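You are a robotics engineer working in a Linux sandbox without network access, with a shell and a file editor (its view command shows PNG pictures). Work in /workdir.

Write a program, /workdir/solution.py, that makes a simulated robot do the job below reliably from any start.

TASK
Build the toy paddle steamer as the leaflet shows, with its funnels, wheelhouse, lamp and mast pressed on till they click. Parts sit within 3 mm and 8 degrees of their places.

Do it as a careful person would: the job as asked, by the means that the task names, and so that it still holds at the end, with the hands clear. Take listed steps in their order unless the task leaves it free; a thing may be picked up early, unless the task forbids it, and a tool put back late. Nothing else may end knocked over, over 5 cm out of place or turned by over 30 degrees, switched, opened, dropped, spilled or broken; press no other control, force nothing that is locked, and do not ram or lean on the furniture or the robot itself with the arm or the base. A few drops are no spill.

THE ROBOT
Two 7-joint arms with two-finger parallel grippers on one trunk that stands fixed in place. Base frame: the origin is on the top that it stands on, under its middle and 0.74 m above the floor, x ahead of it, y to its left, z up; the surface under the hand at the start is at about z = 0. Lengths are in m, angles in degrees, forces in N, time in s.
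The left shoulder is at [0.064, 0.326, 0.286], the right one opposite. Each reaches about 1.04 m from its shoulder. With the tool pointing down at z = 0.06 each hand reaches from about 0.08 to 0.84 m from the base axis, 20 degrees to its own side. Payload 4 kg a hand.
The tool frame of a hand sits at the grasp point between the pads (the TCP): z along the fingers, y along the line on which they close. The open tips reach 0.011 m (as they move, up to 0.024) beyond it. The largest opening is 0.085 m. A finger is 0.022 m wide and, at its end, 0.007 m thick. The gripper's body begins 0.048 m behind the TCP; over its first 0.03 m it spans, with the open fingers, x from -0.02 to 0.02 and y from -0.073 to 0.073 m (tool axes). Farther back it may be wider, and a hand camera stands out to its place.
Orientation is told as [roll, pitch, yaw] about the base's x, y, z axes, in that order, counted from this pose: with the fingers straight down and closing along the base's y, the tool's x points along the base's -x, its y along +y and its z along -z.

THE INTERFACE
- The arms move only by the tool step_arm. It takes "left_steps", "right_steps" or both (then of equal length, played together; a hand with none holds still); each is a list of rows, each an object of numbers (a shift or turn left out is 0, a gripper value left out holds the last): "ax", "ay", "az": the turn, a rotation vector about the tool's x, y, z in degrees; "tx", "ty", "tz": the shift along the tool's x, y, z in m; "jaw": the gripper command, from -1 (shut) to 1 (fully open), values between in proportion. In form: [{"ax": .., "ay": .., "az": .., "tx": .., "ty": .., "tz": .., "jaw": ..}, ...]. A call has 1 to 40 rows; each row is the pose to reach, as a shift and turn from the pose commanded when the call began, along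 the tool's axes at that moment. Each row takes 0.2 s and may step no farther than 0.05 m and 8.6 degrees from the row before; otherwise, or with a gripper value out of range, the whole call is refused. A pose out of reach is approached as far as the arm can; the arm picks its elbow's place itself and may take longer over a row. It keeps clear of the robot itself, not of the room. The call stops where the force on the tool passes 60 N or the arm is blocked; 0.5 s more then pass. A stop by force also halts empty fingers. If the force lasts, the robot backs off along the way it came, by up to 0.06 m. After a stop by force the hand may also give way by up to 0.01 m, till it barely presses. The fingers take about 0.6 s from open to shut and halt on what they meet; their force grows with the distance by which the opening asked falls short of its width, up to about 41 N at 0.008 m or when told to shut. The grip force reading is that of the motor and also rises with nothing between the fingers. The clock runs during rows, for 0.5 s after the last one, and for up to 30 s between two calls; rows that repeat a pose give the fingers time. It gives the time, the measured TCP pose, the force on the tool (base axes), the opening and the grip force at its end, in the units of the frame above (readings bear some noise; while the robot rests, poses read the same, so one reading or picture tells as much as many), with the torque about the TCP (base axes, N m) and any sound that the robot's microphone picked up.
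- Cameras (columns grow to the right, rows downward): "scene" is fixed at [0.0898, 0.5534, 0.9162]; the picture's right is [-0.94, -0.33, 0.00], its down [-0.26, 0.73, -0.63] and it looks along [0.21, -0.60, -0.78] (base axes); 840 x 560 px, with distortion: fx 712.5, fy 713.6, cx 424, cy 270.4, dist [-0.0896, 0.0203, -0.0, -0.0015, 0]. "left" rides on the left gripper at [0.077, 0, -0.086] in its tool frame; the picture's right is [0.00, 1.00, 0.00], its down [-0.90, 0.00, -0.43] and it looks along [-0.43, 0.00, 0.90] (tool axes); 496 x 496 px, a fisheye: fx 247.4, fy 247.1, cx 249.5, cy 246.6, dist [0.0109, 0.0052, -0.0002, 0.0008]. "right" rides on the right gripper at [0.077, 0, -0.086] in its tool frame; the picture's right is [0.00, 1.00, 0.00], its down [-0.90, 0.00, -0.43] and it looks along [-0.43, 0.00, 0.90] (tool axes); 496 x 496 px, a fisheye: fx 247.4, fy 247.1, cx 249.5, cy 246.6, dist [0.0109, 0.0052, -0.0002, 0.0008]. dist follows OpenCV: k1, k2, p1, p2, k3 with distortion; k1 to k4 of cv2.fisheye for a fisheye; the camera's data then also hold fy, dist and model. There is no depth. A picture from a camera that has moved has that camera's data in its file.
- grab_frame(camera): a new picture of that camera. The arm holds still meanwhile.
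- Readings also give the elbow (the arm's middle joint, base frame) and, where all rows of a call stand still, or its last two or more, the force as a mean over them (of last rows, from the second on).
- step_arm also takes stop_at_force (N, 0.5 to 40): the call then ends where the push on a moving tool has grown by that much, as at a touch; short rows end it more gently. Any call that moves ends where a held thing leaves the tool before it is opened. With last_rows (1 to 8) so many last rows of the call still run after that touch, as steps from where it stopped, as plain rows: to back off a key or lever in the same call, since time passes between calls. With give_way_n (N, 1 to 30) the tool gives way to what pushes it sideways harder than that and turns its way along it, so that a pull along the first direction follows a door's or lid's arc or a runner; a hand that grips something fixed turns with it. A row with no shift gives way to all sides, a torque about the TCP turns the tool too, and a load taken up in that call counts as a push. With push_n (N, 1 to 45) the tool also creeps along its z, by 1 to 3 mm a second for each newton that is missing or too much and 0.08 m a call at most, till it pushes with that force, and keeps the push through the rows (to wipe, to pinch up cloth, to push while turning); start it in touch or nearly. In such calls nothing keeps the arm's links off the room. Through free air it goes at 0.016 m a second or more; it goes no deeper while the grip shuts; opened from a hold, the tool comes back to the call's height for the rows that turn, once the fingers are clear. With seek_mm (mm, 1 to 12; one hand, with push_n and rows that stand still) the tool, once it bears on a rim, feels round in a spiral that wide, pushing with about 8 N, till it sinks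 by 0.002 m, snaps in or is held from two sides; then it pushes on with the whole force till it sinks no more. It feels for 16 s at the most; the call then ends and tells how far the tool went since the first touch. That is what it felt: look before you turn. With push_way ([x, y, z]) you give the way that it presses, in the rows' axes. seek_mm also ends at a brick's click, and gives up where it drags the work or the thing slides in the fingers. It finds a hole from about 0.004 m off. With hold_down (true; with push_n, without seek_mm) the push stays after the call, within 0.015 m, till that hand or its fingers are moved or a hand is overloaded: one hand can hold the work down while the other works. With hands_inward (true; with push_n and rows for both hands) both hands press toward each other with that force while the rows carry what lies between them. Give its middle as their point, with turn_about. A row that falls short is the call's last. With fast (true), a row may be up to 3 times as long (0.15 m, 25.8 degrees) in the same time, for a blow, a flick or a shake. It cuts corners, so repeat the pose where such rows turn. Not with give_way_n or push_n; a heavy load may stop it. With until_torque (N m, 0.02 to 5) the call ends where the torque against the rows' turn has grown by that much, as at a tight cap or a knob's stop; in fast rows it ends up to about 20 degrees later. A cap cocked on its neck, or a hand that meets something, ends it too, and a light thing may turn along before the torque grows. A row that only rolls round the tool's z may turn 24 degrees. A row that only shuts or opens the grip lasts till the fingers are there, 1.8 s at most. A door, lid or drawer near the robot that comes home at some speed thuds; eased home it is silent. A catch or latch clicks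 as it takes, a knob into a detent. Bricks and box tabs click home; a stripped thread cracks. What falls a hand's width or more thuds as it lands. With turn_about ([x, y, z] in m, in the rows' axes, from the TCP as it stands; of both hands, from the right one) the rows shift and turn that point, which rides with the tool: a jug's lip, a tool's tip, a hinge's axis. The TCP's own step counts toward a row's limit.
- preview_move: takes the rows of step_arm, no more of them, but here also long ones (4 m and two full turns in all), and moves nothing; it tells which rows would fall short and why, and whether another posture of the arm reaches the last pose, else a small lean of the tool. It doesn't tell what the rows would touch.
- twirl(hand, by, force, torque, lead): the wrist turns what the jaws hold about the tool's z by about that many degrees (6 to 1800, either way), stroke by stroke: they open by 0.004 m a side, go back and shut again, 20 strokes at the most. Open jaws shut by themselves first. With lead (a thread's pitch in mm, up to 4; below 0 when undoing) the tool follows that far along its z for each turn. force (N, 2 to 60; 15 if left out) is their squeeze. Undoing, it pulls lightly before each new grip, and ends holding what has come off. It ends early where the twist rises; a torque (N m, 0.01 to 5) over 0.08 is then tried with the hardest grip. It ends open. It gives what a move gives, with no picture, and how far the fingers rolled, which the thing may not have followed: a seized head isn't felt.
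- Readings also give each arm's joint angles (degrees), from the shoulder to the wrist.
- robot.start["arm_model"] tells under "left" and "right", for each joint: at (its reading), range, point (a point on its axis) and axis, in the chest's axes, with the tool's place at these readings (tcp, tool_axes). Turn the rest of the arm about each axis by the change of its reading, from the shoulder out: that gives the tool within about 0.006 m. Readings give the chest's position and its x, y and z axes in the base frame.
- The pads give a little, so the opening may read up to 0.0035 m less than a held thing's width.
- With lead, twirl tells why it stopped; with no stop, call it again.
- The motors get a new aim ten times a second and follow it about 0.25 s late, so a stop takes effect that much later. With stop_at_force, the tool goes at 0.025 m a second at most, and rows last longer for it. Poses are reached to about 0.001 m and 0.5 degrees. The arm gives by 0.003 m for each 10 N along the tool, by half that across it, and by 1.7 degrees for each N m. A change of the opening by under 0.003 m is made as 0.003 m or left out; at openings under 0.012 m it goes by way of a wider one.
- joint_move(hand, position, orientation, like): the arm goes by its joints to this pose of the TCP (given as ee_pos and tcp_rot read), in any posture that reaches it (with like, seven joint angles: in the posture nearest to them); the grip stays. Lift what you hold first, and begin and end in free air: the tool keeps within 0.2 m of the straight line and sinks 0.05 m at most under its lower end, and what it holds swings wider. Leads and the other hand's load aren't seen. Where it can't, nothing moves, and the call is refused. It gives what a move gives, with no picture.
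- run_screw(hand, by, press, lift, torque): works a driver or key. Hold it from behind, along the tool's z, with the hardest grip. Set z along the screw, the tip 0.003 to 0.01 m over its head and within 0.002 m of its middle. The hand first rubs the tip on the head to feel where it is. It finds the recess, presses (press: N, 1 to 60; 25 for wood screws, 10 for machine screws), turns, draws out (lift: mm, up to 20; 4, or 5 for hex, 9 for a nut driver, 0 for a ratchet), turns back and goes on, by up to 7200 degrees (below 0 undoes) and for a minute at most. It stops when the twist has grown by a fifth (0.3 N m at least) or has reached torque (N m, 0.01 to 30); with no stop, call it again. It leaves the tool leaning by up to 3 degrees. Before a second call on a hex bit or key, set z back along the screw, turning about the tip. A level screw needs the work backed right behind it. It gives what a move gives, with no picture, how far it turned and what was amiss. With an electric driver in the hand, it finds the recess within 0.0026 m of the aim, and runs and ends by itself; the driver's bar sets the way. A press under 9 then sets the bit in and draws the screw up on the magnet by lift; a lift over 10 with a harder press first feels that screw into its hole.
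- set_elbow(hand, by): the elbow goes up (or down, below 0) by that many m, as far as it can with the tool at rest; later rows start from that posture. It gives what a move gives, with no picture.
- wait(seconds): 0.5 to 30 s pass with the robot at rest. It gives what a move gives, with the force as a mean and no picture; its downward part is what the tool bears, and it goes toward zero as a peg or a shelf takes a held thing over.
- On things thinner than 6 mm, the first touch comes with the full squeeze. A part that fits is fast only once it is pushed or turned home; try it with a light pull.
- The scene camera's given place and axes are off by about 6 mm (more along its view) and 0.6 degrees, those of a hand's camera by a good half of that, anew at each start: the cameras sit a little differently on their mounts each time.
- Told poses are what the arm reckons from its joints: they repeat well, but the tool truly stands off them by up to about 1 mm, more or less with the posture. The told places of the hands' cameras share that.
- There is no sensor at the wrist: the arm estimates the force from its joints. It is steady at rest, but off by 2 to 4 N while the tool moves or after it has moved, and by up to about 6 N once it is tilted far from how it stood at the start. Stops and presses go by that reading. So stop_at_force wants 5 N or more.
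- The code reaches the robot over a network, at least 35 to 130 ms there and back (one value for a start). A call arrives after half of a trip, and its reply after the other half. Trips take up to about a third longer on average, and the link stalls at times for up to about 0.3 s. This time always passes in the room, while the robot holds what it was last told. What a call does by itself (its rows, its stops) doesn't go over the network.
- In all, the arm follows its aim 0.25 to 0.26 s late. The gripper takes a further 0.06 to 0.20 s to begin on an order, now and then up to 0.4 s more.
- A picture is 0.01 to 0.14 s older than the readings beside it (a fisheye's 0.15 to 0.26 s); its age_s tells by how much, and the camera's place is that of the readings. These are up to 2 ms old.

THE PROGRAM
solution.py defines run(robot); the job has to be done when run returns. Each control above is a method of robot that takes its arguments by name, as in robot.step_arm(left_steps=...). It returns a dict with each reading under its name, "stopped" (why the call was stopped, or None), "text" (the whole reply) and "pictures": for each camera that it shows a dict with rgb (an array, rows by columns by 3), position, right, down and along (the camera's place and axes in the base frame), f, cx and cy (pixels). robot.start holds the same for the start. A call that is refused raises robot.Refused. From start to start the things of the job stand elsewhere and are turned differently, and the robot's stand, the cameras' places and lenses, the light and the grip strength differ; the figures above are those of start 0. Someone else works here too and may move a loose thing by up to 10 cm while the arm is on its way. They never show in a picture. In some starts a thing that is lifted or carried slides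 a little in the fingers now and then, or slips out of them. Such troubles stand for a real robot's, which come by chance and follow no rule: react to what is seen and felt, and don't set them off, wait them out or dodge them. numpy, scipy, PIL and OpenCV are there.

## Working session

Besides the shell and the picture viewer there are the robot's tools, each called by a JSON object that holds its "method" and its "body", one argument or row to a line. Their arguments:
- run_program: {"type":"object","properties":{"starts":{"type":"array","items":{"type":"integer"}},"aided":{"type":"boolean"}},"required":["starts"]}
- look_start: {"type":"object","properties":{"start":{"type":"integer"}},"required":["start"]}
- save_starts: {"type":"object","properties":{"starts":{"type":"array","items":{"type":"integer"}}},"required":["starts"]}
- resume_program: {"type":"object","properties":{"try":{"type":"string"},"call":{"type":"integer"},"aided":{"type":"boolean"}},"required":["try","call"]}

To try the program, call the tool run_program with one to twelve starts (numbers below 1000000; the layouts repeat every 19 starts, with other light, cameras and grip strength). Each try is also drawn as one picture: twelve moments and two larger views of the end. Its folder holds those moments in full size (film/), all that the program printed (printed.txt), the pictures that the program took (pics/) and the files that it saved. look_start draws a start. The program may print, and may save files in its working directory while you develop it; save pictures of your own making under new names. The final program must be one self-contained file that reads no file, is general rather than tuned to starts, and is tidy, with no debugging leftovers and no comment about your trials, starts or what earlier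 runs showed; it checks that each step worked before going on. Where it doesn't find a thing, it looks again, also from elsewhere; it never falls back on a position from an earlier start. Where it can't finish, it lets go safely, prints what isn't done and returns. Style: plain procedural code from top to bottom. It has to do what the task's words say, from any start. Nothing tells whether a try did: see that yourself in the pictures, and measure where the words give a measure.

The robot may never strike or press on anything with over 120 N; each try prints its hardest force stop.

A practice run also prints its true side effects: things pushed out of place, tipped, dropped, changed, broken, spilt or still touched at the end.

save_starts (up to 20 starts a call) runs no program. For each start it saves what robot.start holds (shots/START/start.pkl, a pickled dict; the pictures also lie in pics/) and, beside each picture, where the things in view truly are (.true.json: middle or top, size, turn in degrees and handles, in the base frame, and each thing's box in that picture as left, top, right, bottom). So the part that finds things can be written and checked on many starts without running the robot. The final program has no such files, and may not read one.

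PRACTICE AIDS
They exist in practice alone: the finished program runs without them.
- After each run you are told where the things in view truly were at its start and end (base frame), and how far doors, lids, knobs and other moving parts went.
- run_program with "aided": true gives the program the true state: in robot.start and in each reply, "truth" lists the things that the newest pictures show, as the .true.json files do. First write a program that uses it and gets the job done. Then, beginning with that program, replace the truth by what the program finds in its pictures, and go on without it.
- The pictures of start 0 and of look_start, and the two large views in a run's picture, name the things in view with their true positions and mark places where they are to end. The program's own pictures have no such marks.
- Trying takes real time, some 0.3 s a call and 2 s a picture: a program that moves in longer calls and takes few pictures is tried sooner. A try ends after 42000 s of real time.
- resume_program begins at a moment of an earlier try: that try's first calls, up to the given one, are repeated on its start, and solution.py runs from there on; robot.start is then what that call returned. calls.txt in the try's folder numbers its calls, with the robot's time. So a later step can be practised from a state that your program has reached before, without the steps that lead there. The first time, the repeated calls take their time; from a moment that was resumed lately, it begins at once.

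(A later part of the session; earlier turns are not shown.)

```bash
cd /workdir && cat src/60* src/70*
```

```text
# ---------------------------------------------------------------- finding things

# Hue, its tolerance, and the ranges of saturation and of brightness (the grey board is 1).
PAINTS = {"red": (2, 8, 0.33, 2, 0.4, 9), "orange": (21, 6, 0.45, 2, 0.6, 9), "brown": (22, 8, 0.3, 2, 0, 1.2),
          "tan": (36, 3, 0.4, 0.7, 0.6, 9), "yellow": (47, 5, 0.55, 2, 0.5, 9), "green": (125, 35, 0.25, 2, 0.2, 9),
          "blue": (220, 12, 0.33, 2, 0.4, 9), "grey": (0, 180, 0, 0.08, 0.7, 1.3),
          "pale": (0, 180, 0, 0.3, 0.55, 9), "dark": (0, 180, 0, 0.35, 0, 0.9)}
ROUGHLY = {"white": "pale", "glazed": "pale", "black": "dark"}
TABLE_BRIGHTNESS = 1.7
SCORE = itemgetter("score")


def within(values, low, high, softness):
    return np.clip(np.minimum(values - low, high - values) / softness + 1, 0, 1)


def paint_map(cell, view, paint):
    """How much each pixel looks like a paint, from 0 to 1. Black and white go by what lies behind them."""
    hue, tint, bright = cv2.split(cv2.cvtColor(view["rgb"] / cell["greys"][view["hand"]], cv2.COLOR_RGB2HSV))
    if paint == "glazed":
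        return np.maximum(likeness(cell, view, "white"), cv2.dilate(likeness(cell, view, "blue"), None))
    if paint in PAINTS:
        middle, tolerance, *ranges = PAINTS[paint]
        return (within(wrap(hue - middle), -tolerance, tolerance, 3) * within(tint, *ranges[:2], 0.1)
                * within(bright, *ranges[2:], 0.2))
    pixels = project(view, camera_of(cell, view), apply(cell["board"]["pose"], shape_of("board")["points"]))
    on_board = cv2.fillConvexPoly(np.zeros_like(bright), cv2.convexHull(pixels.round().astype(np.int32)), 1)
    ratio = 100 * bright / cv2.blur(TABLE_BRIGHTNESS - (TABLE_BRIGHTNESS - 1) * cv2.erode(on_board, None), (3, 3))
    plain = np.where((tint < 0.25) & (ratio > 50), ratio, 100).clip(60, 140).astype(np.uint8)
    near, wide = cv2.medianBlur(plain, 61), cv2.medianBlur(plain, 241).astype(np.float32)
    if paint == "black":
        return within(tint * bright, 0, 0.12, 0.08) * within(ratio / near, 0, 0.6, 0.25) * within(tint, 0, 0.3, 0.15)
    contrast = ratio / np.minimum(near, 1.15 * wide)
    return np.where(on_board > 0, within(tint, 0, 0.15, 0.05) * within(contrast, 1.2, 9, 0.12),
                    within(tint, 0, 0.07 + 0.05 * within(contrast, 0, 0.8, 0.1), 0.04) * within(bright, 1, 9, 0.2))


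def likeness(cell, view, paint):
    """The paint map, of which each picture keeps the last."""
    if paint not in view["maps"]:
        view["maps"] = {paint: paint_map(cell, view, paint).astype(np.float32)}
    return view["maps"][paint]


@lru_cache(maxsize=None)
def attitudes(kind):
    """The ways a part can lie: the attitude, the yaw after which it repeats, and how unusual it is."""
    period = 1 if kind in ROUND else 180 if kind in TWO_ENDED else 360
    overturned = {"main deck": 0.15, "upper deck": 0.08, "funnel": 0.08, "lifeboat": 0.08}
    on_back = {"funnel": 0, "wheelhouse": 0, "lamp": 0, "barrel": 0, "funnel top": 0.08, "lifeboat": 0.08, "mast": 0.15}
    on_side = {"saloon": 0.08, "wheelhouse": 0.08, "flag": 0.08}
    ways = ((np.eye(4), period, {kind: 0}), (turn(X, 180), period, overturned), (turn(X, 90), 360, on_side),
            (turn(Y, -90), 180 if kind in REVERSIBLE else 360, on_back))
    return [(attitude, repeat, handicaps[kind]) for attitude, repeat, handicaps in ways if kind in handicaps]


def grid_step(kind):
    return max(2.5 * MM, shape_of(kind)["radius"] / 20)


@lru_cache(maxsize=None)
def templates(kind):
    """For each attitude: the heights that show, its handicap, and a pose and a footprint for each yaw."""
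    shape, step, found = shape_of(kind), grid_step(kind), []
    half = int(shape["radius"] / step) + 4
    for attitude, period, handicap in attitudes(kind):
        skin = apply(attitude, shape["skin"])
        size = np.ptp(skin, axis=0)
        heights = [np.average(skin[:, 2] - skin[:, 2].min(), weights=apply(attitude, shape["normals"])[:, 2].clip(0))]
        if size[2] > 1.2 * size.min():
            heights = size[2] * np.array([0.2, 0.5, 0.8])
        poses = [turn(Z, yaw) @ attitude @ shift(-shape["middle"])
                 for yaw in np.arange(0, period, round(80 * step / shape["radius"]))]
        footprints = []
        for pose in poses:
            inside = np.zeros((2 * half + 1, 2 * half + 1), np.float32)
            for piece in shape["solids"]:
                if piece["paint"] == shape["paint"]:
                    corners = apply(pose, piece["corners"])[:, 1::-1] / step
                    corners -= 0.4 * unit(corners - corners.mean(0))
                    cv2.fillConvexPoly(inside, cv2.convexHull(((corners + half) * 16).astype(np.int32)), 1, 8, 4)
            rim = cv2.dilate(inside, np.ones((7, 7))) - cv2.dilate(inside, np.ones((3, 3)))
            footprints.append(inside / inside.sum() - 0.7 * rim / rim.sum())
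        found.append((heights, handicap, poses, footprints))
    return found


def guesses(cell, views, kind, area):
    """The poses in an area at which a part's footprint matches its paint best."""
    xs, ys = (np.arange(low, high, grid_step(kind)) for low, high in area.T)
    ground = np.stack(np.meshgrid(xs, ys, [0.0], indexing="ij"), -1)[:, :, 0]
    ground[..., 2] = floor_under(cell, ground)
    coarse, sights = ground[1::3, 1::3] + 12 * MM * Z, []
    for view in views:
        camera = camera_of(cell, view)
        seen = in_sight(view, camera, coarse.reshape(-1, 3), cell["things"]).reshape(coarse.shape[:2])
        weight = cv2.resize(seen * (0.3 / length(coarse - camera[:3, 3])) ** 2, (len(ys), len(xs)))
        sights.append((view, camera, weight, likeness(cell, view, shape_of(kind)["paint"])))
    total = sum(weight for _, _, weight, _ in sights) + 0.3
    free = height_map([thing for thing in cell["things"] if thing["kind"] in FIXTURES], 0)[map_cells(ground)] == 0
    found, near = [], max(4, int(0.6 * shape_of(kind)["radius"] / grid_step(kind)))
    for heights, handicap, poses, footprints in templates(kind):
        plan = sum(weight * sample(image, project(view, camera, ground + height * Z))
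                   for view, camera, weight, image in sights for height in heights) / total / len(heights)
        scores = np.array([cv2.filter2D(plan.astype(np.float32), -1, footprint, borderType=cv2.BORDER_CONSTANT)
                           for footprint in footprints]) * free
        best = scores.max()
        for _ in range((2 if handicap else 5) * cell["effort"]):
            if scores.max() < max(0.08, 0.45 * best / cell["effort"]):
                break
            _, i, j = np.unravel_index(scores.argmax(), scores.shape)
            patch = np.s_[max(i - near, 0):i + near + 1, max(j - near, 0):j + near + 1]
            local, here = scores[(slice(None), *patch)].reshape(len(scores), -1), []
            for k in np.argsort(-local.max(1)):
                if local[k].max() > 0.65 * local.max() and all(gap(poses[k], other)[1] > 25 for other in here):
                    spot = ground[patch].reshape(-1, 3)[local[k].argmax()]
                    here.append(shift(spot) @ poses[k])
            found += here[:20 if local.max() > 0.8 * best else 6]
            scores[(slice(None), *patch)] = 0
    return found


def evidence(cell, views, thing, paint, keenness):
    """How well a thing's edges show, how much of a paint lies in and round it, and how much of it is in sight."""
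    shape, blockers = shape_of(thing["kind"]), [thing] + [t for t in cell["things"] if t is not thing]
    sums, exposed = np.array([0, 0, 0, 8.0]), 0
    for view in views:
        camera = view["camera"]
        eye = apply(inverse(thing["pose"]), camera[:3, 3])
        chosen = facing_edges(shape, eye)
        facing = np.sum(shape["normals"] * unit(eye - shape["skin"]), 1) * (shape["skin paints"] == shape["paint"])
        faces = np.flatnonzero(facing > 0.25)[::1 + len(facing) // 500]
        spots = apply(thing["pose"], np.vstack([shape["points"][chosen], shape["skin"][faces]]))
        edges_seen, faces_seen = np.split(in_sight(view, camera, spots, blockers), [len(chosen)])
        if edges_seen.sum() < 4 or not faces_seen.any():
            continue
        exposed = max(exposed, faces_seen.mean())
        points, pixels, normals, sizes = draw_edges(view, camera, shape, thing["pose"], chosen[edges_seen])
        inner = behind_thing(thing, 2 * points - camera[:3, 3], camera[:3, 3], -0.3 * MM)
        miss, clear = find_edges(view, pixels, normals, 2)
        image, outline = likeness(cell, view, paint), sizes * ~inner
        inside = np.average(sample(image, project(view, camera, spots[len(chosen):][faces_seen])),
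                            weights=facing[faces][faces_seen])
        sums += [sizes @ (np.minimum(keenness * clear, 1) * np.exp(-(miss / 0.9) ** 2) - 0.3 * inner),
                 outline.sum() * inside, outline @ sample(image, pixels + 2.5 * normals), outline.sum()]
    return *sums[:3] / sums[3], exposed


def presence(cell, views, thing):
    """How well the pictures bear out a thing where it is expected: about 0 for not at all, 1 for entirely."""
    paint = shape_of(thing["kind"])["paint"]
    edges, inside, _, exposed = evidence(cell, views, thing, ROUGHLY.get(paint, paint), 2.5)
    return edges * min(inside / 0.3, exposed / 0.15, 1)


def intrusion(cell, thing):
    """The share of a thing's surface, or of the layer just under it, that lies inside other things."""
    shape = shape_of(thing["kind"])
    layers = np.array([shape["skin"], shape["skin"] - 3 * MM * shape["normals"]])
    skin = apply(thing["pose"], layers[:, ::1 + len(shape["skin"]) // 150])
    inside = np.zeros(skin.shape[:2], bool)
    for other in cell["things"]:
        reach = shape["radius"] + shape_of(other["kind"])["radius"]
        if other is not thing and length(centre_of(other) - centre_of(thing)) < reach:
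            points = apply(inverse(other["pose"]), skin)
            for planes in (piece["planes"] for piece in shape_of(other["kind"])["solids"]):
                inside |= (points @ planes[:, :3].T + planes[:, 3]).max(2) < other.get("halo", 0) - 2 * MM
    return inside.mean(1).max()


def resemblance(cell, views, thing):
    """Like presence, but stricter, since it has to tell a part from all else on the table."""
    edges, inside, outside, exposed = evidence(cell, views, thing, shape_of(thing["kind"])["paint"], 1)
    return ((0.7 * edges + 0.5 * (min(inside, 0.75) - outside)) * min(inside / 0.35, exposed / 0.3, 1)
            * within(intrusion(cell, thing), 0, 0.12, 0.3))


def lean_of(thing):
    """By how many degrees a part is off lying flat."""
    upward = abs(thing["pose"][2, :3])
    if thing["kind"] in ROUND + ("axle",):
        along = upward[1 if thing["kind"] == "axle" else 2]
        upward = [along, np.sqrt(abs(1 - along ** 2))]
    return np.degrees(np.arccos(min(max(upward), 1)))


def resting_freedom(cell, thing, slack):
    """A part that lies flat can only slide and spin; one that is propped on something can tip too."""
    corners = apply(thing["pose"], shape_of(thing["kind"])["corners"])
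    flat = lean_of(thing) < 1.6 and abs(floor_under(cell, centre_of(thing)) - corners[:, 2].min()) < MM
    pivot = shift(centre_of(thing))
    return freedom([thing], pivot, (slack, slack, 0.02 if flat else 2), (0.01, 0.01, 12) if flat else (8, 8, 12))


def best_views(cell, views, thing, count=3):
    shape = shape_of(thing["kind"])
    points = apply(thing["pose"], shape["skin"][::len(shape["skin"]) // 20])
    others = [other for other in cell["things"] if other is not thing]
    cameras = [camera_of(cell, view) for view in views]
    worth = np.array([np.mean(in_sight(view, camera, points, others) / length(points - camera[:3, 3]))
                      for view, camera in zip(views, cameras)])
    return [views[i] for i in np.argsort(-worth)[:count] if worth[i] > 0.4 * worth.max()]


def try_pose(cell, views, kind, pose):
    """Fit a part from a pose at which it may rest, and score the outcome."""
    thing = {"kind": kind, "pose": pose}
    thing["views"] = best_views(cell, views, thing)
    reaches = (10, 6, 4) if shape_of(kind)["radius"] > 0.05 else (5, 3)
    fit(cell, thing["views"], [resting_freedom(cell, thing, 4)], reaches)
    resting = rest(cell, kind, thing["pose"])
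    if lean_of(thing) < 4 and gap(resting, thing["pose"])[0] < 4 * MM:
        thing["pose"] = resting
    fit(cell, thing["views"], [resting_freedom(cell, thing, 2)], (2.5, 2))
    thing["score"] = resemblance(cell, thing["views"], thing)
    return thing


@lru_cache(maxsize=None)
def upsides(kind):
    """The directions, in a part's frame, that can point up when it lies still, and how unusual each is."""
    ways = [(*(attitude @ same)[2, :3], odd) for attitude, _, odd in attitudes(kind) for same in symmetries(kind)]
    return np.array(ways)[:, :3], np.array(ways)[:, 3]


def oddness(cell, thing):
    """How much it speaks against a pose that the part lies in an unusual way, leans, floats or has sunk in."""
    ups, odd = upsides(thing["kind"])
    askew = np.degrees(np.arccos((ups @ thing["pose"][2, :3]).clip(-1, 1)))
    afloat = gap(rest(cell, thing["kind"], thing["pose"]), thing["pose"])[0]
    return np.min(odd + 0.003 * (askew - 35).clip(0)) + 0.003 * lean_of(thing) + 25 * max(0, afloat - 1.5 * MM)


def variant(cell, thing, dice):
    """Another pose to try: the first guess jogged, or on uneven ground the fitted pose tipped or on another side."""
    kind, shape, luck = thing["kind"], shape_of(thing["kind"]), dice.random()
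    twist = dice.normal(size=6) * [4 * MM, 4 * MM, 0, 0.14, 0.14, 0.16]
    outline = 1.25 * apply(thing["pose"], shape["cloud"]) - 0.25 * centre_of(thing)
    if luck < 0.5 or np.ptp(floor_under(cell, outline)) < MM:
        guess = nudge(twist * [1, 1, 0, 0, 0, 1], apply(thing["guess"], shape["middle"])) @ thing["guess"]
        return settle(cell, kind, guess), guess
    if luck < 0.75:
        return rest(cell, kind, nudge(twist, centre_of(thing)) @ thing["pose"]), thing["guess"]
    quarters = Rotation.create_group("O").as_rotvec()[dice.integers(24)]
    return rest(cell, kind, thing["pose"] @ nudge(np.r_[0 * Z, quarters], shape["solids"][0]["middle"])), thing["guess"]


def search(cell, views, kind, area=WORKSPACE):
    """The likeliest place of a part that is not among the known things, with its score."""
    cell = dict(cell, things=[{"halo": MM, **thing} for thing in cell["things"]])
    rivals, dice = [], np.random.default_rng(0)

    def attempt(pose, guess):
        thing = dict(try_pose(cell, views, kind, pose), guess=guess)
        thing["score"] -= oddness(cell, thing)
        alike = [other for other in rivals if length(centre_of(other) - centre_of(thing)) < 10 * MM
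                 and gap(nearest_twin(kind, other["pose"], thing["pose"]), thing["pose"])[1] < 20]
        rivals[:] = sorted([other for other in rivals if not among(other, alike)] + [max(alike + [thing], key=SCORE)],
                           key=SCORE, reverse=True)
< truncated lines 260-334 >
...it(bare, views, [freedom([board], board["pose"], (15, 15, 0), (0, 0, 4))], (10, 7, 4, 2, 2))
    return max(tries, key=lambda board: board["matched"])


def find_leaflet(cell, views):
    """The leaflet is the stretch of paper white that leans back behind the board's far side."""
    foot = cell["board"]["pose"] @ shift((BOARD[0] + 35) * MM, 0, 0)
    ys, shares = np.meshgrid(np.arange(-0.5, 0.5, 2 * MM), np.linspace(0.03, 0.4, 25))
    face = apply(foot, np.stack([0.142 * shares, ys, 0.27 * shares], -1))
    votes = 0
    for view in views:
        camera = camera_of(cell, view)
        seen = in_sight(view, camera, face.reshape(-1, 3), cell["things"]).reshape(ys.shape)
        votes += (seen * (sample(likeness(cell, view, "white"), project(view, camera, face)) - 0.4)).sum(0)
    leaflet = {"kind": "leaflet", "pose": foot @ shift(0, ys[0, np.convolve(votes, np.ones(209), "same").argmax()], 0)}
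    fit(cell, views, [freedom([leaflet], leaflet["pose"], (3, 3, 0), (0, 0, 0.3))], (4, 3, 2))
    return dict(leaflet, halo=5 * MM)


# ---------------------------------------------------------------- room to move

def clearance(pose, opening, offsets, cloud, enough=12 * MM):
    """The gap between a hand and a cloud of points, for each offset of the hand along its own axes."""
    points, gaps = apply(inverse(pose), cloud), np.full(len(offsets), enough)
    lows, highs = hand_boxes(opening)
    below, above = offsets.min(0) - enough, offsets.max(0) + enough
    points = points[((points > lows.min(0) + below) & (points < highs.max(0) + above)).all(1)]
    for low, high in zip(lows, highs):
        near = points[((points > low + below) & (points < high + above)).all(1)]
        if len(near):
            near = near[::1 + len(near) // 600] - offsets[:, None]
            gaps = np.minimum(gaps, length(np.maximum(low - near, near - high).clip(0)).min(1))
    return gaps


def arm_balls(hand, pose, opening=OPEN, elbow=None):
    """Balls (middle and radius) that fill an arm from its finger tips to its shoulder."""
    _, usual_elbow, wrist = posture(hand, pose)
    pad = opening / 2 / MM
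    half = [(0, pad + 5, 0, 25), (0, pad + 10, -40, 30), (0, 35, -75, 44), (0, 0, -120, 52), (-44, 0, -105, 30),
            (80, 0, -98, 31), (53, 25, -158, 38)]
    balls = np.array([(x, side * y, z, radius) for x, y, z, radius in half for side in (1, -1)]) * MM
    joints = [apply(pose, -0.16 * Z), wrist, usual_elbow if elbow is None else elbow, shoulder_of(hand)]
    links = np.vstack([np.linspace(a, b, 10) for a, b in zip(joints, joints[1:])])
    return np.c_[np.vstack([apply(pose, balls[:, :3]), links]), np.r_[balls[:, 3], np.full(len(links), 0.05)]]


def apart(balls, others):
    return (length(balls[:, None, :3] - others[:, :3]) - balls[:, 3:] - others[:, 3]).min()


def parking(hand, last_joint, bearing):
    return from_polar(hand, (bearing * SIDE[hand], 0.35, 0.24, 0, 0, np.clip(-SIDE[hand] * last_joint, -120, 120)))


@lru_cache(maxsize=None)
def parked_arm(hand):
    return arm_balls(hand, parking(hand, 0, FAR_OUT))


def strain(hand, pose, room=12 * MM, leniency=0):
    """How awkward a tool pose is for an arm: infinitely, if it cannot take it and leave the other arm some room."""
    tilt = angle(pose[:3, 2], -Z)
    if tilt > 84 + 2 * leniency:
        return np.inf
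    joints, _, wrist = posture(hand, pose)
    off_pole = length(np.linspace(shoulder_of(hand), wrist, 20)[:, :2]).min()
    off_shoulder = length(np.maximum(wrist - shoulder_of(hand), [-1, -1, 0]))
    spare = leniency + np.array([150 - abs(joints[0]), min(143 - joints[3], 180 * (off_shoulder - 0.243)),
                                 joints[3] - 22, 115 - abs(joints[4]), joints[5] - 14, 114 - joints[5],
                                 160 - abs(joints[6]), 150 * (off_pole - 0.055)])
    if spare.min() > 0 and min(SIDE[hand] * wrist[1], SIDE[hand] * pose[1, 3]) < -0.12:
        spare = np.r_[spare, leniency + 300 * (apart(arm_balls(hand, pose), parked_arm(OTHER[hand])) - room)]
    if spare.min() < 0:
        return np.inf
    return (np.sum((1 - spare / 15).clip(0) ** 2) + 0.5 * (tilt / 45) ** 2 + 0.2 * (joints[6] / 160) ** 2
            + 4 * length(pose[:2, 3] - shoulder_of(hand)[:2]) ** 3 + 25 * min(0, SIDE[hand] * wrist[1]) ** 2)


# ---------------------------------------------------------------- choosing grasps

def holds(kind):
    """Where two pads can hold a part: middle, yaw of the closing line, width, half length and half height."""
    round_holds = {"funnel": (18, 23.6, 18), "funnel top": (6, 25.4, 6), "roof": (4.5, 39.4, 4.5),
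                   "orange ring": (4.5, 27.4, 1.5), "white ring": (4.5, 27.4, 1.5), "barrel": (10, 20.4, 2.5),
                   "lamp": (6.8, 15.8, 6.8), "mast": (41, 10, 17), "flag": (10, 13.6, 10)}
    if kind in round_holds:
        z, width, half = round_holds[kind]
        return [((0, 0, z), yaw, width, 0, half) for yaw in ((0, 18, -18, 180, 162, 198) if kind == "flag" else (0,))]
    return [(middle, yaw + about, *sizes) for about in (0, 180) for middle, yaw, *sizes in {
        "axle": [((0, 51, 13), 0, 18, 11, 11)],
        "main deck": [((x, 0, DECK / 2), 0, 58, 11, DECK / 2) for x in (-55, 10, 46, 56)],
        "saloon": [((x, 0, SALOON / 2), 0, 46, 11, SALOON / 2) for x in (0, 20, 40)],
        "upper deck": [((x, 0, UPPER / 2), 0, 54, 11, UPPER / 2) for x in (-50, -25, 0, 25, 50)],
        "wheelhouse": [((0, 0, 13), 0, 34, 11, 13), ((0, 0, 13), 90, 30, 13, 13)],
        "lifeboat": [((0, 0, 6.5), 0, 49.6, 1.3, 6.5), ((0, 0, 6.5), 90, 22, 11, 6.5)]}[kind]]


@lru_cache(maxsize=None)
def grasps(kind):
    """Tool poses in a part's frame. Each has offsets across its pads, and what a poor hold costs at each."""
    shape, found = shape_of(kind), []
    for middle, yaw, width, half_length, half_height in holds(kind):
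        patch = np.array([(x * half_length, 0, z * half_height)
                          for x in np.linspace(-0.8, 0.8, 5) for z in np.linspace(-0.95, 0.95, 20)])
        depths = np.arange(2 - half_height / 2, half_height + 5, max(0.5, half_height / 9))
        offsets = np.array([(x, 0, depth) for x in np.arange(-15, 15.1, 1.5) for depth in depths])
        for tilt in np.arange(0, 1 if kind == "axle" else 360, 7.5):
            x, _, z = (apply(inverse(turn(Y, tilt) @ DOWN), patch) - offsets[:, None]).transpose(2, 0, 1)
            touch = (-z / 3).clip(0, 1) * ((11 - abs(x)) / 2).clip(0, 1) * (z > -24)
            held = 2 * half_height * touch.mean(1) + 1e-9
            costs = (6 / held + 0.03 * abs(np.sum(touch * x, 1)) / (touch.sum(1) + 1e-9)
                     + 0.05 * (-z.min(1) - 16).clip(0) + 0.015 * abs(middle[0]))
            pose = (shift(np.multiply(middle, MM)) @ turn(Z, yaw) @ turn(Y, tilt) @ DOWN
                    @ shift(0, 0, -tip_reach(width * MM)))
            sound = costs < costs.min() + 2
            found.append({"pose": pose, "width": width * MM, "offsets": offsets[sound] * MM, "costs": costs[sound]})
    least = min(grasp["costs"].min() for grasp in found)
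    return [dict(grasp, costs=grasp["costs"] - least) for grasp in found]


def site_of(cell, thing, poses):
    """What surrounds a part at these poses: its level, and all else as a cloud of points, overhangs walled in."""
    shape, others = shape_of(thing["kind"]), [other for other in cell["things"] if other is not thing]
    centre, level = apply(poses[0], shape["middle"]), apply(poses[0], shape["corners"])[:, 2].min()
    if lean_of(dict(thing, pose=poses[0])) > 12:
        level = max(level - 30 * MM, floor_under(cell, centre))
    walls = [apply(shift(-drop * MM * Z) @ other["pose"], shape_of("upper deck")["points"])
             for other in others if other["kind"] == "upper deck" for drop in (12, 24)]
    cloud = np.vstack([cloud_of(others + [cell["board"]])] + walls)
    aside, radius = length((cloud - centre)[:, :2]), shape["radius"] + 30 * MM
    return {"poses": poses, "centre": centre, "level": level, "radius": radius,
            "cloud": cloud[(aside < 0.45) & ((aside > radius) | (cloud[:, 2] > level + MM))]}


def screened(site, pose):
    """Whether something would stand between the hand's camera and the part, with both a little above the site."""
    eye, line = apply(pose, LENS) + 12 * MM * Z, site["centre"] - apply(pose, LENS)
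    points = site["cloud"][site["cloud"][:, 2] > site["centre"][2] + 12 * MM] - eye
    along = (points @ line / (line @ line)).clip(0, 1)
    return (length(points - along[:, None] * line) < 5 * MM).any()


def crowding(cell, site, pose, width, offsets, play):
    """What it costs to have the fingers here, opened by some play on each side, for each offset of the hand."""
    corners = apply(pose, hand_points(width, 1.0)[None] + offsets[:, None])
    near = length((corners - site["centre"])[..., :2]) < site["radius"]
    under = (corners[..., 2] - np.maximum(floor_under(cell, corners, 2 * MM), site["level"] * near)).min(1) / MM
    costs, free = np.full(len(offsets), np.inf), under > 0.7
    if free.any():
        around = clearance(pose, width + 2 * play, offsets[free], site["cloud"]) / MM
        costs[free] = np.where(around > 0.5, 0.6 / under[free] ** 2 + 2 / (around + 1e-9) - 1 / 6, np.inf)
        costs += 1.5 * screened(site, pose)
    return costs


def best_ends(cell, site, grasp, ranked, plays, budget):
    """For each offset of a grasp, the cheapest of the ranked tool poses at a site: its cost, pose and play."""
    costs, choices = np.full(len(grasp["offsets"]), np.inf), {}
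    for awkward, pose in ranked:
        if awkward > budget:
            break
        for play in plays:
            here = (awkward + crowding(cell, site, pose, grasp["width"], grasp["offsets"], play)
                    + 100 * (plays[0] - play))
            choices.update({i: (pose, play) for i in np.flatnonzero(here < costs)})
            costs = np.minimum(costs, here)
    return costs, choices


def plan_move(cell, thing, goals, budget):
    """The best way to take a part and set it at one of the goal poses, or None."""
    kind = thing["kind"]
    sites = site_of(cell, thing, [thing["pose"] @ same for same in symmetries(kind)]), site_of(cell, thing, goals)
    options, best = [], None
    for hand in HANDS:
        for grasp in grasps(kind):
            picks, places = ([(strain(hand, pose, room * MM) + 2 * failed_at(cell, hand, pose), pose)
                              for pose in site["poses"] @ grasp["pose"]] for site, room in zip(sites, (12, 55)))
            picks = [(cost + reluctance(cell, hand, pose), pose) for cost, pose in picks if cost < budget]
            ends = [sorted(ranked, key=lambda entry: entry[0]) for ranked in (picks, places)]
            if picks:
                options.append((grasp["costs"].min() + ends[0][0][0] + ends[1][0][0], hand, grasp, ends))
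    for least, hand, grasp, ends in sorted(options, key=lambda option: option[0]):
        if least > budget:
            break
        (pick_costs, picks), (place_costs, places) = (
            best_ends(cell, site, grasp, ranked, plays, ranked[0][0] + budget - least)
            for site, ranked, plays in zip(sites, ends, ((6 * MM, RELEASE), (RELEASE,))))
        costs = grasp["costs"] + pick_costs + place_costs
        own_gaps = clearance(grasp["pose"], grasp["width"] + 4 * MM, grasp["offsets"], shape_of(kind)["cloud"], MM)
        costs[own_gaps < MM] = np.inf
        i = costs.argmin()
        if costs[i] < budget:
            budget, offset = 0.85 * costs[i] - 0.05, shift(grasp["offsets"][i])
            best = {"cost": costs[i], "hand": hand, "width": grasp["width"], "play": picks[i][1],
                    "pick": picks[i][0] @ offset, "place": places[i][0] @ offset}
    return best


def failed_at(cell, hand, pose):
    """About how often a hand has failed at a pose like this one."""
    failures = [gap(pose, failed) for which, failed in cell["failures"] if which == hand]
    return sum(max(0, 1 - degrees / 50) for metres, degrees in failures if metres < 0.04)


def reluctance(cell, hand, pose):
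    """Rather stay with the way that a hand is already poised than change it."""
    distance, turned = gap(pose_of(cell, hand), pose)
    return 0.5 if distance > 0.12 else min(turned / 60, 0.5)


def free_spot(cell, thing, obstacles, attitudes_there):
    """A place on the board with room round it for a hand and for a part in one of these attitudes."""
    grid = np.array(list(product(range(-BOARD[0], BOARD[0], 10), range(-BOARD[1], BOARD[1], 10), [BOARD[2]]))) * MM
    spots, cloud = apply(cell["board"]["pose"], grid), shape_of(thing["kind"])["cloud"]
    gaps = cv2.distanceTransform((height_map(obstacles, 0) == 0).astype(np.uint8), cv2.DIST_L2, 5) * MAP_STEP
    rooms = []
    for attitude in attitudes_there:
        points = spots[:, None] + apply(attitude, cloud[::1 + len(cloud) // 150])
        to_edge = np.multiply(BOARD[:2], MM) - abs(apply(inverse(cell["board"]["pose"]), points)[..., :2])
        rooms.append(np.minimum(gaps[map_cells(points)], to_edge.min(2)).min(1))
    merit = np.max(rooms, 0).clip(None, 70 * MM) - 0.05 * length(spots - centre_of(thing))
    return spots[np.argmax(merit - 0.2 * abs(spots[:, 0] - 0.36) - (np.max(rooms, 0) < 8 * MM))]


def handy_lies(cell, thing):
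    """Poses at a free spot from which a part is easy to fit: upright ones, and ones with its top to the far arm."""
    kind, shape = thing["kind"], shape_of(thing["kind"])
    obstacles = without(cell, thing)["things"] + [{"kind": "axle", "pose": place_of(cell, 1)}]
    upright = [turn(Z, yaw) @ shift(-shape["middle"]) for yaw in range(0, attitudes(kind)[0][1], 30)]
    spot = free_spot(cell, thing, obstacles, upright)
    bearing = heading(shoulder_of("right" if spot[1] > 0 else "left") - spot)
    lying = [turn(Z, bearing + aside - heading(attitude[:3, 2])) @ attitude @ shift(-shape["middle"])
             for attitude, _, _ in attitudes(kind) if abs(attitude[2, 2]) < 0.5 for aside in (-15, 0, 15)]
    heights = height_map(obstacles, 6 * MM)
    groups = [[rest(cell, kind, shift(spot) @ attitude) for attitude in group] for group in (upright, lying)]
    groups = [[pose @ same for pose in group if not heights[map_cells(apply(pose, shape["cloud"]))].any()
               for same in symmetries(kind)] for group in groups]
    return [group for group in groups if group]


def best_release(cell, thing, goals):
    """The tool pose that sets a held part at one of the goal poses most easily, and its cost."""
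    hand, site = thing["hand"], site_of(cell, thing, goals)
    poses = [goal @ inverse(thing["pose"]) @ pose_of(cell, hand) for goal in goals]
    costs = [strain(hand, pose, 50 * MM, 3) + 6 * failed_at(cell, hand, pose)
             + min(crowding(cell, site, pose, thing["width"], np.zeros((1, 3)), RELEASE)[0],
                   15 + crowding(cell, site, shift(3 * MM * Z) @ pose, thing["width"], np.zeros((1, 3)), 0)[0])
             for pose in poses]
    return poses[np.argmin(costs)], min(costs)
```

```bash
cd /workdir && cat src/80* src/85*
```

```text
# ---------------------------------------------------------------- moving and looking

def tool_at(hand, x, y, z, yaw, tilt=0):
    """A tool pose given for the left hand, and mirrored for the right one."""
    return shift(x, y * SIDE[hand], z) @ turn(Z, yaw * SIDE[hand]) @ turn(Y, -tilt) @ DOWN


def width_of(cell, hand):
    return cell["reading"][hand + "_gripper_width"]


def last_joint_of(cell, hand):
    return cell["reading"][hand + "_joint angles"][6]


def held_by(cell, hand):
    return [thing for thing in cell["things"] if thing.get("hand") == hand]


def command(cell, control, **arguments):
    """Call the robot and keep its reply; what a hand holds has moved along with it. False if the call is refused."""
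    try:
        reading = getattr(cell["robot"], control)(**arguments)
    except cell["robot"].Refused:
        return False
    for hand in HANDS:
        for thing in held_by(cell, hand):
            thing["pose"] = tool_pose(reading, hand) @ inverse(pose_of(cell, hand)) @ thing["pose"]
    cell["reading"] = reading
    cell["clicked"] |= any(sound in str(reading.get("heard")) for sound in ("snap", "click"))
    return True


def move(cell, hand, corners, step=45 * MM, opening=None, **options):
    """Take the tool through poses along straight lines. True if it got to the last one unhindered."""
    poses = []
    for a, b in zip([cell["aims"][hand]] + corners, corners):
        count = int(np.max(np.divide(gap(a, b), (step, 8)))) + 1
        poses += [blend(a, b, (i + 1) / count) for i in range(count)]
    jaw = {} if opening is None else {"jaw": float(np.clip(2 * opening / OPEN - 1, -1, 1))}
    rows = []
    for pose in inverse(cell["aims"][hand]) @ poses[:40]:
        numbers = np.r_[pose[:3, 3], np.degrees(rotation_between(np.eye(4), pose))].tolist()
        rows.append(dict(zip(("tx", "ty", "tz", "ax", "ay", "az"), numbers), **jaw))
    if not command(cell, "step_arm", **{hand + "_steps": rows}, **options):
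        return False
    distance, turned = gap(pose_of(cell, hand), poses[len(rows) - 1])
    arrived = not cell["reading"]["stopped"] and distance < 4 * MM and turned < 2
    cell["aims"][hand] = blend(poses[len(rows) - 1], pose_of(cell, hand), 0.3 if arrived else 1)
    if len(poses) > 40 and not cell["reading"]["stopped"] and distance < 30 * MM:
        return move(cell, hand, poses[40:], step, opening, **options)
    return arrived


def set_fingers(cell, hand, opening):
    move(cell, hand, [cell["aims"][hand]], opening=opening)


def rise(cell, hand, height, **options):
    return move(cell, hand, [shift(height * Z) @ pose_of(cell, hand)], **options)


def swing(hand, here, last_joint, goal):
    """Poses that take a hand round its shoulder to a goal."""
    start, end = polar_of(hand, here, last_joint), polar_of(hand, goal, posture(hand, goal)[0][6])
    count = int(max(gap(here, goal)[0] / 0.03, (length(end[3:] - start[3:]) + abs(end[0] - start[0]) / 2) / 7)) + 2
    return [from_polar(hand, polar) for polar in np.linspace(start, end, count)]


def eased(hand, pose, last_joint):
    """A pose, leant and rolled about its TCP as far as the wrist's range requires."""
    for _ in range(4):
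        joints, elbow, wrist = posture(hand, pose)
        lean = unit(np.cross(pose[:3, 2], wrist - elbow)) * np.radians(0.7 * max(0, joints[5] - 114))
        roll = last_joint + wrap(joints[6] - last_joint)
        pose = nudge(np.r_[0 * Z, lean], pose[:3, 3]) @ pose @ turn(Z, SIDE[hand] * (np.clip(roll, -166, 166) - roll))
    return pose


def route(cell, hand, goal):
    """A swing to a goal, raised as far as the things in its way and the elbow's range require."""
    here, held = pose_of(cell, hand), held_by(cell, hand)
    poses = swing(hand, here, last_joint_of(cell, hand), goal)
    openings = [thing["width"] for thing in held] or [0.02, OPEN]
    body = np.vstack([hand_points(opening, 12 * MM) for opening in openings] + [apply(inverse(here), cloud_of(held))])
    heights = height_map([thing for thing in cell["things"]
                          if not among(thing, held) and thing["kind"] not in ("arm base", "trunk")], 16 * MM)
    needed, leeway = [], 12 * MM + sum(0.45 * shape_of(thing["kind"])["radius"] for thing in held)
    for pose in poses:
        points, wrist = apply(pose, body), apply(pose, -WRIST * Z) - shoulder_of(hand)
        folded = np.sqrt(FOLDED ** 2 - length(wrist[:2]) ** 2) - wrist[2] if length(wrist) < FOLDED else 0
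        needed.append(pose[2, 3] + max(folded, *(heights[map_cells(points)].clip(30 * MM) + leeway - points[:, 2])))
    needed = np.max([needed, needed[1:] + [0], [0] + needed[:-1]], 0)
    arch = np.minimum(np.maximum.accumulate(needed), np.maximum.accumulate(needed[::-1])[::-1])
    rolls = np.linspace(last_joint_of(cell, hand), posture(hand, goal)[0][6], len(poses))
    return [eased(hand, shift((height - pose[2, 3]) * Z) @ pose, roll) for height, pose, roll in zip(arch, poses, rolls)]


def arm_of(cell, hand):
    return arm_balls(hand, pose_of(cell, hand), width_of(cell, hand), np.array(cell["reading"][hand + "_elbow"]))


def sweep(cell, hand, poses):
    """Balls that fill the room which an arm, and what it holds, needs to pass through some poses."""
    back = inverse(pose_of(cell, hand))
    return np.vstack([arm_balls(hand, pose) for pose in poses]
                     + [np.r_[apply(pose @ back, centre_of(thing)), shape_of(thing["kind"])["radius"]]
                        for pose in poses for thing in held_by(cell, hand)])


def room_along(cell, hand, poses):
    return apart(sweep(cell, hand, poses), arm_of(cell, OTHER[hand]))


def straighten(cell, hand, pose):
    """Go by the joints to a pose in free air, if the arm is far from the plain elbow-up posture for it."""
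    joints = posture(hand, pose)[0]
    if abs(joints - cell["reading"][hand + "_joint angles"]).max() > 45:
        orientation = Rotation.from_matrix((pose @ DOWN)[:3, :3]).as_euler("xyz", degrees=True)
        if command(cell, "joint_move", hand=hand, position=pose[:3, 3].tolist(), orientation=orientation.tolist(),
                   like=joints.tolist()):
            cell["aims"][hand] = pose_of(cell, hand)


def raise_elbow(cell, hand):
    """The elbow drifts aside as the arm moves. Bring it back over the line from shoulder to wrist."""
    way = posture(hand, pose_of(cell, hand))[1] - cell["reading"][hand + "_elbow"]
    if way[2] > 15 * MM:
        command(cell, "set_elbow", hand=hand, by=float(way[2]))


def park(cell, hand, bearing=ASIDE):
    """Swing an arm out to its side. If the arms are entangled, that one goes first which has more room to."""
    def way_out(which, to):
        return route(cell, which, parking(which, last_joint_of(cell, which), to))

    if room_along(cell, hand, way_out(hand, bearing)) < BETWEEN_ARMS:
        first = max(HANDS, key=lambda which: room_along(cell, which, way_out(which, FAR_OUT)[1:]))
        arrived = move(cell, first, way_out(first, FAR_OUT))
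        if first == hand:
            return arrived
    return move(cell, hand, way_out(hand, bearing))


def travel(cell, hand, goal, opening=None):
    """Take a hand over everything to a goal, with the other arm out of its way. True if it arrived."""
    raise_elbow(cell, hand)
    poses = route(cell, hand, goal)
    poses += [poses[-1], goal]
    for bearing in (ASIDE, FAR_OUT):
        if room_along(cell, hand, poses + [shift(-50 * MM * Z) @ goal]) < BETWEEN_ARMS:
            park(cell, OTHER[hand], bearing)
            raise_elbow(cell, OTHER[hand])
    return room_along(cell, hand, poses) > 5 * MM and move(cell, hand, poses, opening=opening)


def start_afresh(cell, hand, pose):
    """After a move to a pose has fallen short: remember that, clear the way and untwist the arm."""
    cell["failures"].append((hand, pose))
    park(cell, OTHER[hand], FAR_OUT)
    if not held_by(cell, hand) and park(cell, hand):
        straighten(cell, hand, pose_of(cell, hand))


def look(cell, hand):
    command(cell, "wait", seconds=0.5)
    picture = cell["robot"].grab_frame(camera=hand)["pictures"][hand]
    return view_of(picture, hand, cell["reading"])


def vantage_points(cell, hand, points, other_arm):
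    """Poses from which a free hand can look at some points, each with how good its view is."""
    middle, (lens, mount) = points.mean(0), cell["lenses"][hand]
    heights, body = height_map(cell["things"], 20 * MM), hand_points(OPEN, 20 * MM)
    poses = [pose_of(cell, hand)]
    for bearing, distance, slope, tilt, roll in np.random.default_rng(0).uniform(
            (0, 0.15, 10, 10, 0), (360, 0.32, 55, 70, 360), (2500, 5)):
        poses.append(shift(middle) @ turn(Z, bearing) @ shift(turn(Y, slope)[:3, 0] * -distance) @ turn(Y, -tilt)
                     @ DOWN @ turn(Z, roll) @ shift(-mount[:3, 3]))
    found = []
    for pose in poses:
        awkward = strain(hand, pose)
        if awkward > 2.2 or apart(arm_balls(hand, pose), other_arm) < BETWEEN_ARMS + 5 * MM:
            continue
        filled = apply(pose, body)
        if np.min(filled[:, 2] - heights[map_cells(filled)]) > 25 * MM:
            hands = {hand: (pose, OPEN), OTHER[hand]: (pose_of(cell, OTHER[hand]), width_of(cell, OTHER[hand]))}
            seen = in_sight(dict(lens, hands=hands), pose @ mount, points, cell["things"]).mean()
            worth = seen / max(length((pose @ mount)[:3, 3] - middle), 0.17) * (1 - 0.1 * awkward)
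            way = abs(posture(hand, pose)[0] - cell["reading"][hand + "_joint angles"]).max()
            found.append((worth * (1.2 if pose is poses[0] else 1 - way / 600), pose))
    return found


def look_across(cell, hand, points, eyes):
    """Look at points with a free hand, from another side than these eyes did. The other arm keeps room to work."""
    middle, lens = points.mean(0), cell["lenses"][hand][1][:3, 3]
    other_arm = np.vstack([arm_of(cell, OTHER[hand]) + [0, 0, height, 0] for height in (-0.06, -0.03, 0, 0.04)])

    def merit(vantage):
        sight = unit(apply(vantage[1], lens) - middle)
        return vantage[0] * min([length(np.cross(sight, unit(eye - middle))) for eye in eyes] + [0.8])

    for _, pose in sorted(vantage_points(cell, hand, points, other_arm), key=merit, reverse=True):
        last_joint, way_in = posture(hand, pose)[0][6], route(cell, hand, pose) + [pose]
        way_out = swing(hand, pose, last_joint, parking(hand, last_joint, FAR_OUT))
        if gap(pose, pose_of(cell, hand))[0] < MM and width_of(cell, hand) > OPEN - 5 * MM:
            break
        if min(room_along(cell, hand, way_in), apart(sweep(cell, hand, way_out), other_arm)) > BETWEEN_ARMS:
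            if not move(cell, hand, way_in, opening=OPEN) and apart(arm_of(cell, hand), other_arm) < BETWEEN_ARMS:
                park(cell, hand, FAR_OUT)
            break
    return look(cell, hand)


# ---------------------------------------------------------------- the boat

# The leaflet's steps: the part, the step whose part carries it (0 is the hull), its place on that part (x and z),
# how far it goes down over its peg (all in mm), and whether it clicks.
STACK = HULL_TOP + DECK + SALOON + UPPER
STEPS = (("hull", None, 0, 0, 0, False),
         ("axle", 0, 0, 32.3, 10, False),
         ("main deck", 0, 0, HULL_TOP, 60, False),
         ("saloon", 0, 0, HULL_TOP + DECK, 50, False),
         ("upper deck", 0, 0, STACK - UPPER, 24, False),
         ("funnel", 0, -POST, STACK, 16, True),
         ("funnel", 0, POST, STACK, 16, True),
         ("funnel top", 5, 0, 36, 9, False),
         ("funnel top", 6, 0, 36, 9, False),
         ("wheelhouse", 4, 56, UPPER, 7, True),
         ("roof", 9, 0.4, 26, 18, False),
         ("lifeboat", 4, -56, UPPER, 9, False),
         ("lamp", 9, 0, 35, 9, True),
         ("orange ring", 2, -92, DECK, 22, False),
         ("white ring", 2, -92, DECK + 8.7, 13, False),
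         ("barrel", 2, 98, DECK, 10, False),
         ("mast", 2, 131, DECK, 12, True),
         ("flag", 16, 0, 59.5, 23, False))


def place_of(cell, step):
    _, carrier, x, z, _, _ = STEPS[step]
    pose = cell["boat"][carrier]["pose"] @ shift(x * MM, 0, z * MM)
    if STEPS[carrier][0] in ROUND:
        pose[:3, :3] = cell["boat"][0]["pose"][:3, :3]
    return pose


def goals_of(cell, step):
    return [place_of(cell, step) @ same for same in symmetries(STEPS[step][0])]


def in_place(cell, thing, step, proud=0.0):
    """Whether all of a part is close to its place, or at most so much higher."""
    place, corners = nearest_twin(thing["kind"], place_of(cell, step), thing["pose"]), shape_of(thing["kind"])["corners"]
    place = shift(np.clip(thing["pose"][2, 3] - place[2, 3], 0, proud) * Z) @ place
    return (length(apply(place, corners) - apply(thing["pose"], corners)).max() < 2.8 * MM
            and gap(place, thing["pose"])[1] < 7)


def rides_on(step, carrier):
    return step == carrier or (step > 0 and rides_on(STEPS[step][1], carrier))


def boat_freedoms(cell):
    """The whole boat may have slid on the board, and each part, with all that it carries, has a little play."""
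    boat, freedoms = cell["boat"], []
    for step, thing in sorted(boat.items()):
        riders = [boat[other] for other in boat if rides_on(other, step)]
        if step:
            thing["pose"] = frame(*thing["pose"][:3, :3].T, place_of(cell, step)[:3, 3])
        slide, spin = (0.3, 0.7) if step else (3, 1.5)
        freedoms.append(freedom(riders, thing["pose"], (slide, slide, 0), (0, 0, spin)))
    return freedoms


def track_boat(cell, views):
    """Fit the boat to pictures. If its edges don't match, it has been pushed: try from where its top deck shows."""
    parts, top = list(cell["boat"].values()), cell["boat"][max({0, 2, 4} & set(cell["boat"]))]
    began, top_pose = [thing["pose"] for thing in parts], top["pose"]

    def match(pose):
        for thing, was in zip(parts, began):
            thing["pose"] = pose @ inverse(top_pose) @ was
        fit(cell, views, boat_freedoms(cell), (8, 5, 3, 2))
        return sum(thing["matched"] for thing in parts) / (sum(thing["shown"] for thing in parts) + 60)

    unmoved = match(top_pose)
    if unmoved < 0.5:
        level = dict(without(cell, *parts), relief=np.full(MAP_SIZE, top_pose[2, 3]))
        poses = [rest(level, top["kind"], guess)
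                 for guess in guesses(level, views, top["kind"], around(top_pose[:3, 3], 0.28))
                 if gap(guess, top_pose)[1] < 60]
        best = max(poses + [top_pose @ shift(x * MM, 0, 0) for x in (-24, -16, -8, 8, 16, 24)], key=match)
        if match(best) < max(0.45, unmoved + 0.1):
            match(top_pose)


def in_the_way(cell, step):
    """The other loose parts that lie where a step's part has to go."""
    kind = STEPS[step][0]
    points = cloud_of([{"kind": kind, "pose": place_of(cell, step)}])
    return [thing for thing in loose_parts(cell) if thing["kind"] != kind
            and (height_map([thing], 4 * MM)[map_cells(points)] > points[:, 2] - 2 * MM).any()]


def add_to_boat(cell, thing, step):
    place = place_of(cell, step)
    skew = rotation_between(place, nearest_twin(thing["kind"], thing["pose"], place))[2]
    thing.update(pose=place @ turn(Z, np.degrees(skew)), views=[])
    cell["boat"][step] = thing


# ---------------------------------------------------------------- keeping track of the parts

SURVEY = ((0.54, 0.34, 0.26, 30, 0), (0.36, 0.3, 0.22, 30, 0), (0.25, 0.22, 0.2, 0, -15))
OVER_BOARD = ((0.33, 0.05, 0.19, 0, 0), (0.32, 0.08, 0.19, 90, 10), (0.33, 0.05, 0.19, 180, 0))
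EASIEST_FIRST = ("main deck", "saloon", "upper deck", "axle", "funnel", "lifeboat", "orange ring", "wheelhouse",
                 "white ring", "roof", "lamp", "flag", "barrel", "funnel top", "mast")


def convincing(thing):
    return thing["score"] > (0.4 if thing["kind"] in ("hull", "mast") else 0.5)


def loose_parts(cell, kinds=EASIEST_FIRST):
    return [thing for thing in cell["things"]
            if thing["kind"] in kinds and "hand" not in thing and not among(thing, cell["boat"].values())]


def without(cell, *things):
    return dict(cell, things=[other for other in cell["things"] if not among(other, things)])


def forget(cell, thing):
    cell.update(without(cell, thing))


def around(point, radius):
    return np.array([point[:2] - radius, point[:2] + radius])


def look_over_table(cell, aside):
    """Pictures of the whole table, taken from the survey's stops or some way aside from them."""
    views = []
    for hand, stop in product(HANDS, SURVEY + OVER_BOARD):
        travel(cell, hand, shift(aside) @ tool_at(hand, *stop), OPEN)
        views.append(look(cell, hand))
        cell["lenses"][hand] = dict(views[-1], rgb=None), inverse(pose_of(cell, hand)) @ views[-1]["told"]
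    return views


def find_missing(cell, views):
    """Search for each part whose place is not known: on the board and the table, then on top of the other things."""
    for kind in EASIEST_FIRST:
        for _ in range(sum(row[0] == kind for row in STEPS) - sum(thing["kind"] == kind for thing in cell["things"])):
            found = [search(cell, views, kind)]
            if found[0]["score"] < 0.8:
                parts = [thing for thing in cell["things"] if "halo" not in thing]
                found.append(search(dict(cell, relief=height_map(parts, 0)), views, kind))
                found += [try_pose(cell, views, kind, place_of(cell, step)) for step, row in enumerate(STEPS)
                          if row[0] == kind and row[1] in cell["boat"] and step not in cell["boat"]]
            thing = max(found, key=SCORE)
            if convincing(thing):
                cell["things"].append(thing)


def survey(cell, aside):
    """Look over the table, calibrate the cameras on the three big parts, and find the rest. False without a hull."""
    for hand in HANDS:
        straighten(cell, hand, tool_at(hand, *SURVEY[0]))
    views = look_over_table(cell, aside)
    central = views[3:6] + views[9:]
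    balance_colours(cell, views[1:6] + views[7:])
    cell["board"] = find_board(cell, views)
    big = [search(cell, central, "hull")]
    if not convincing(big[0]):
        return False
    cell["slack"] = 0.45
    fit(cell, views, [resting_freedom(cell, big[0], 5)], (16, 12, 8, 5, 3, 2), calibrate=True)
    cell["things"].append(big[0])
    cell["boat"][0] = big[0]
    for kind in EASIEST_FIRST[:2]:
        big += filter(convincing, [search(cell, central, kind)])
    fit(cell, views, [resting_freedom(cell, thing, 5) for thing in big], calibrate=True)
    cell["things"] += big[1:]
    cell["board"] = find_board(cell, views)
    for view in views:
        view["maps"].clear()
    cell["things"].append(find_leaflet(cell, views))
    find_missing(cell, views)
    return True


def survey_again(cell, aside):
    """Check on the boat and on every loose part, and search for those that are missing or have moved."""
    views = look_over_table(cell, aside)
    track_boat(cell, views)
    for thing in loose_parts(cell):
        found = try_pose(without(cell, thing), views, thing["kind"], thing["pose"])
        if found["score"] > 0.8:
            thing.update(found)
        else:
            forget(cell, thing)
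    find_missing(cell, views)


def look_closely(cell, thing, view):
    """Correct a loose part's pose from a close picture. Forget the part if it is not there or anywhere near."""
    kind, others, radius = thing["kind"], without(cell, thing), shape_of(thing["kind"])["radius"]
    views = [view] + thing["views"][:3]
    found = try_pose(others, views, kind, thing["pose"])
    nearby = search(others, views, kind, around(centre_of(thing), radius + 20 * MM))
    found = nearby if nearby["score"] > found["score"] + 0.03 else found
    fit(others, [view], [freedom([found], shift(centre_of(found)), (3, 3, 0), (0, 0, 3))], (6, 3, 2))
    there, found["score"] = presence(others, [view], found) > 0.4, resemblance(others, [view], found)
    if not there or found["score"] < 0.85:
        moved = search(others, [view], kind, around(centre_of(thing), radius + 0.13))
        if convincing(moved) and moved["score"] > found["score"] + 0.15 * there:
            there, found = True, moved
    if there:
        thing.update(found)
    else:
        forget(cell, thing)
    return there


def check_neighbours(cell, thing, view):
    """Someone may have moved the parts that lay round this one."""
    for other in loose_parts(without(cell, thing)):
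        points = apply(other["pose"], shape_of(other["kind"])["skin"][::10])
        if (length(centre_of(other) - centre_of(thing)) < 0.16
                and in_sight(view, camera_of(cell, view), points, without(cell, other)["things"]).mean() > 0.7):
            found = try_pose(without(cell, other), [view], other["kind"], other["pose"])
            if presence(without(cell, other), [view], found) < 0.25:
                moved = search(without(cell, other), [view], other["kind"], around(centre_of(other), 0.16))
                if convincing(moved):
                    other.update(moved)
```

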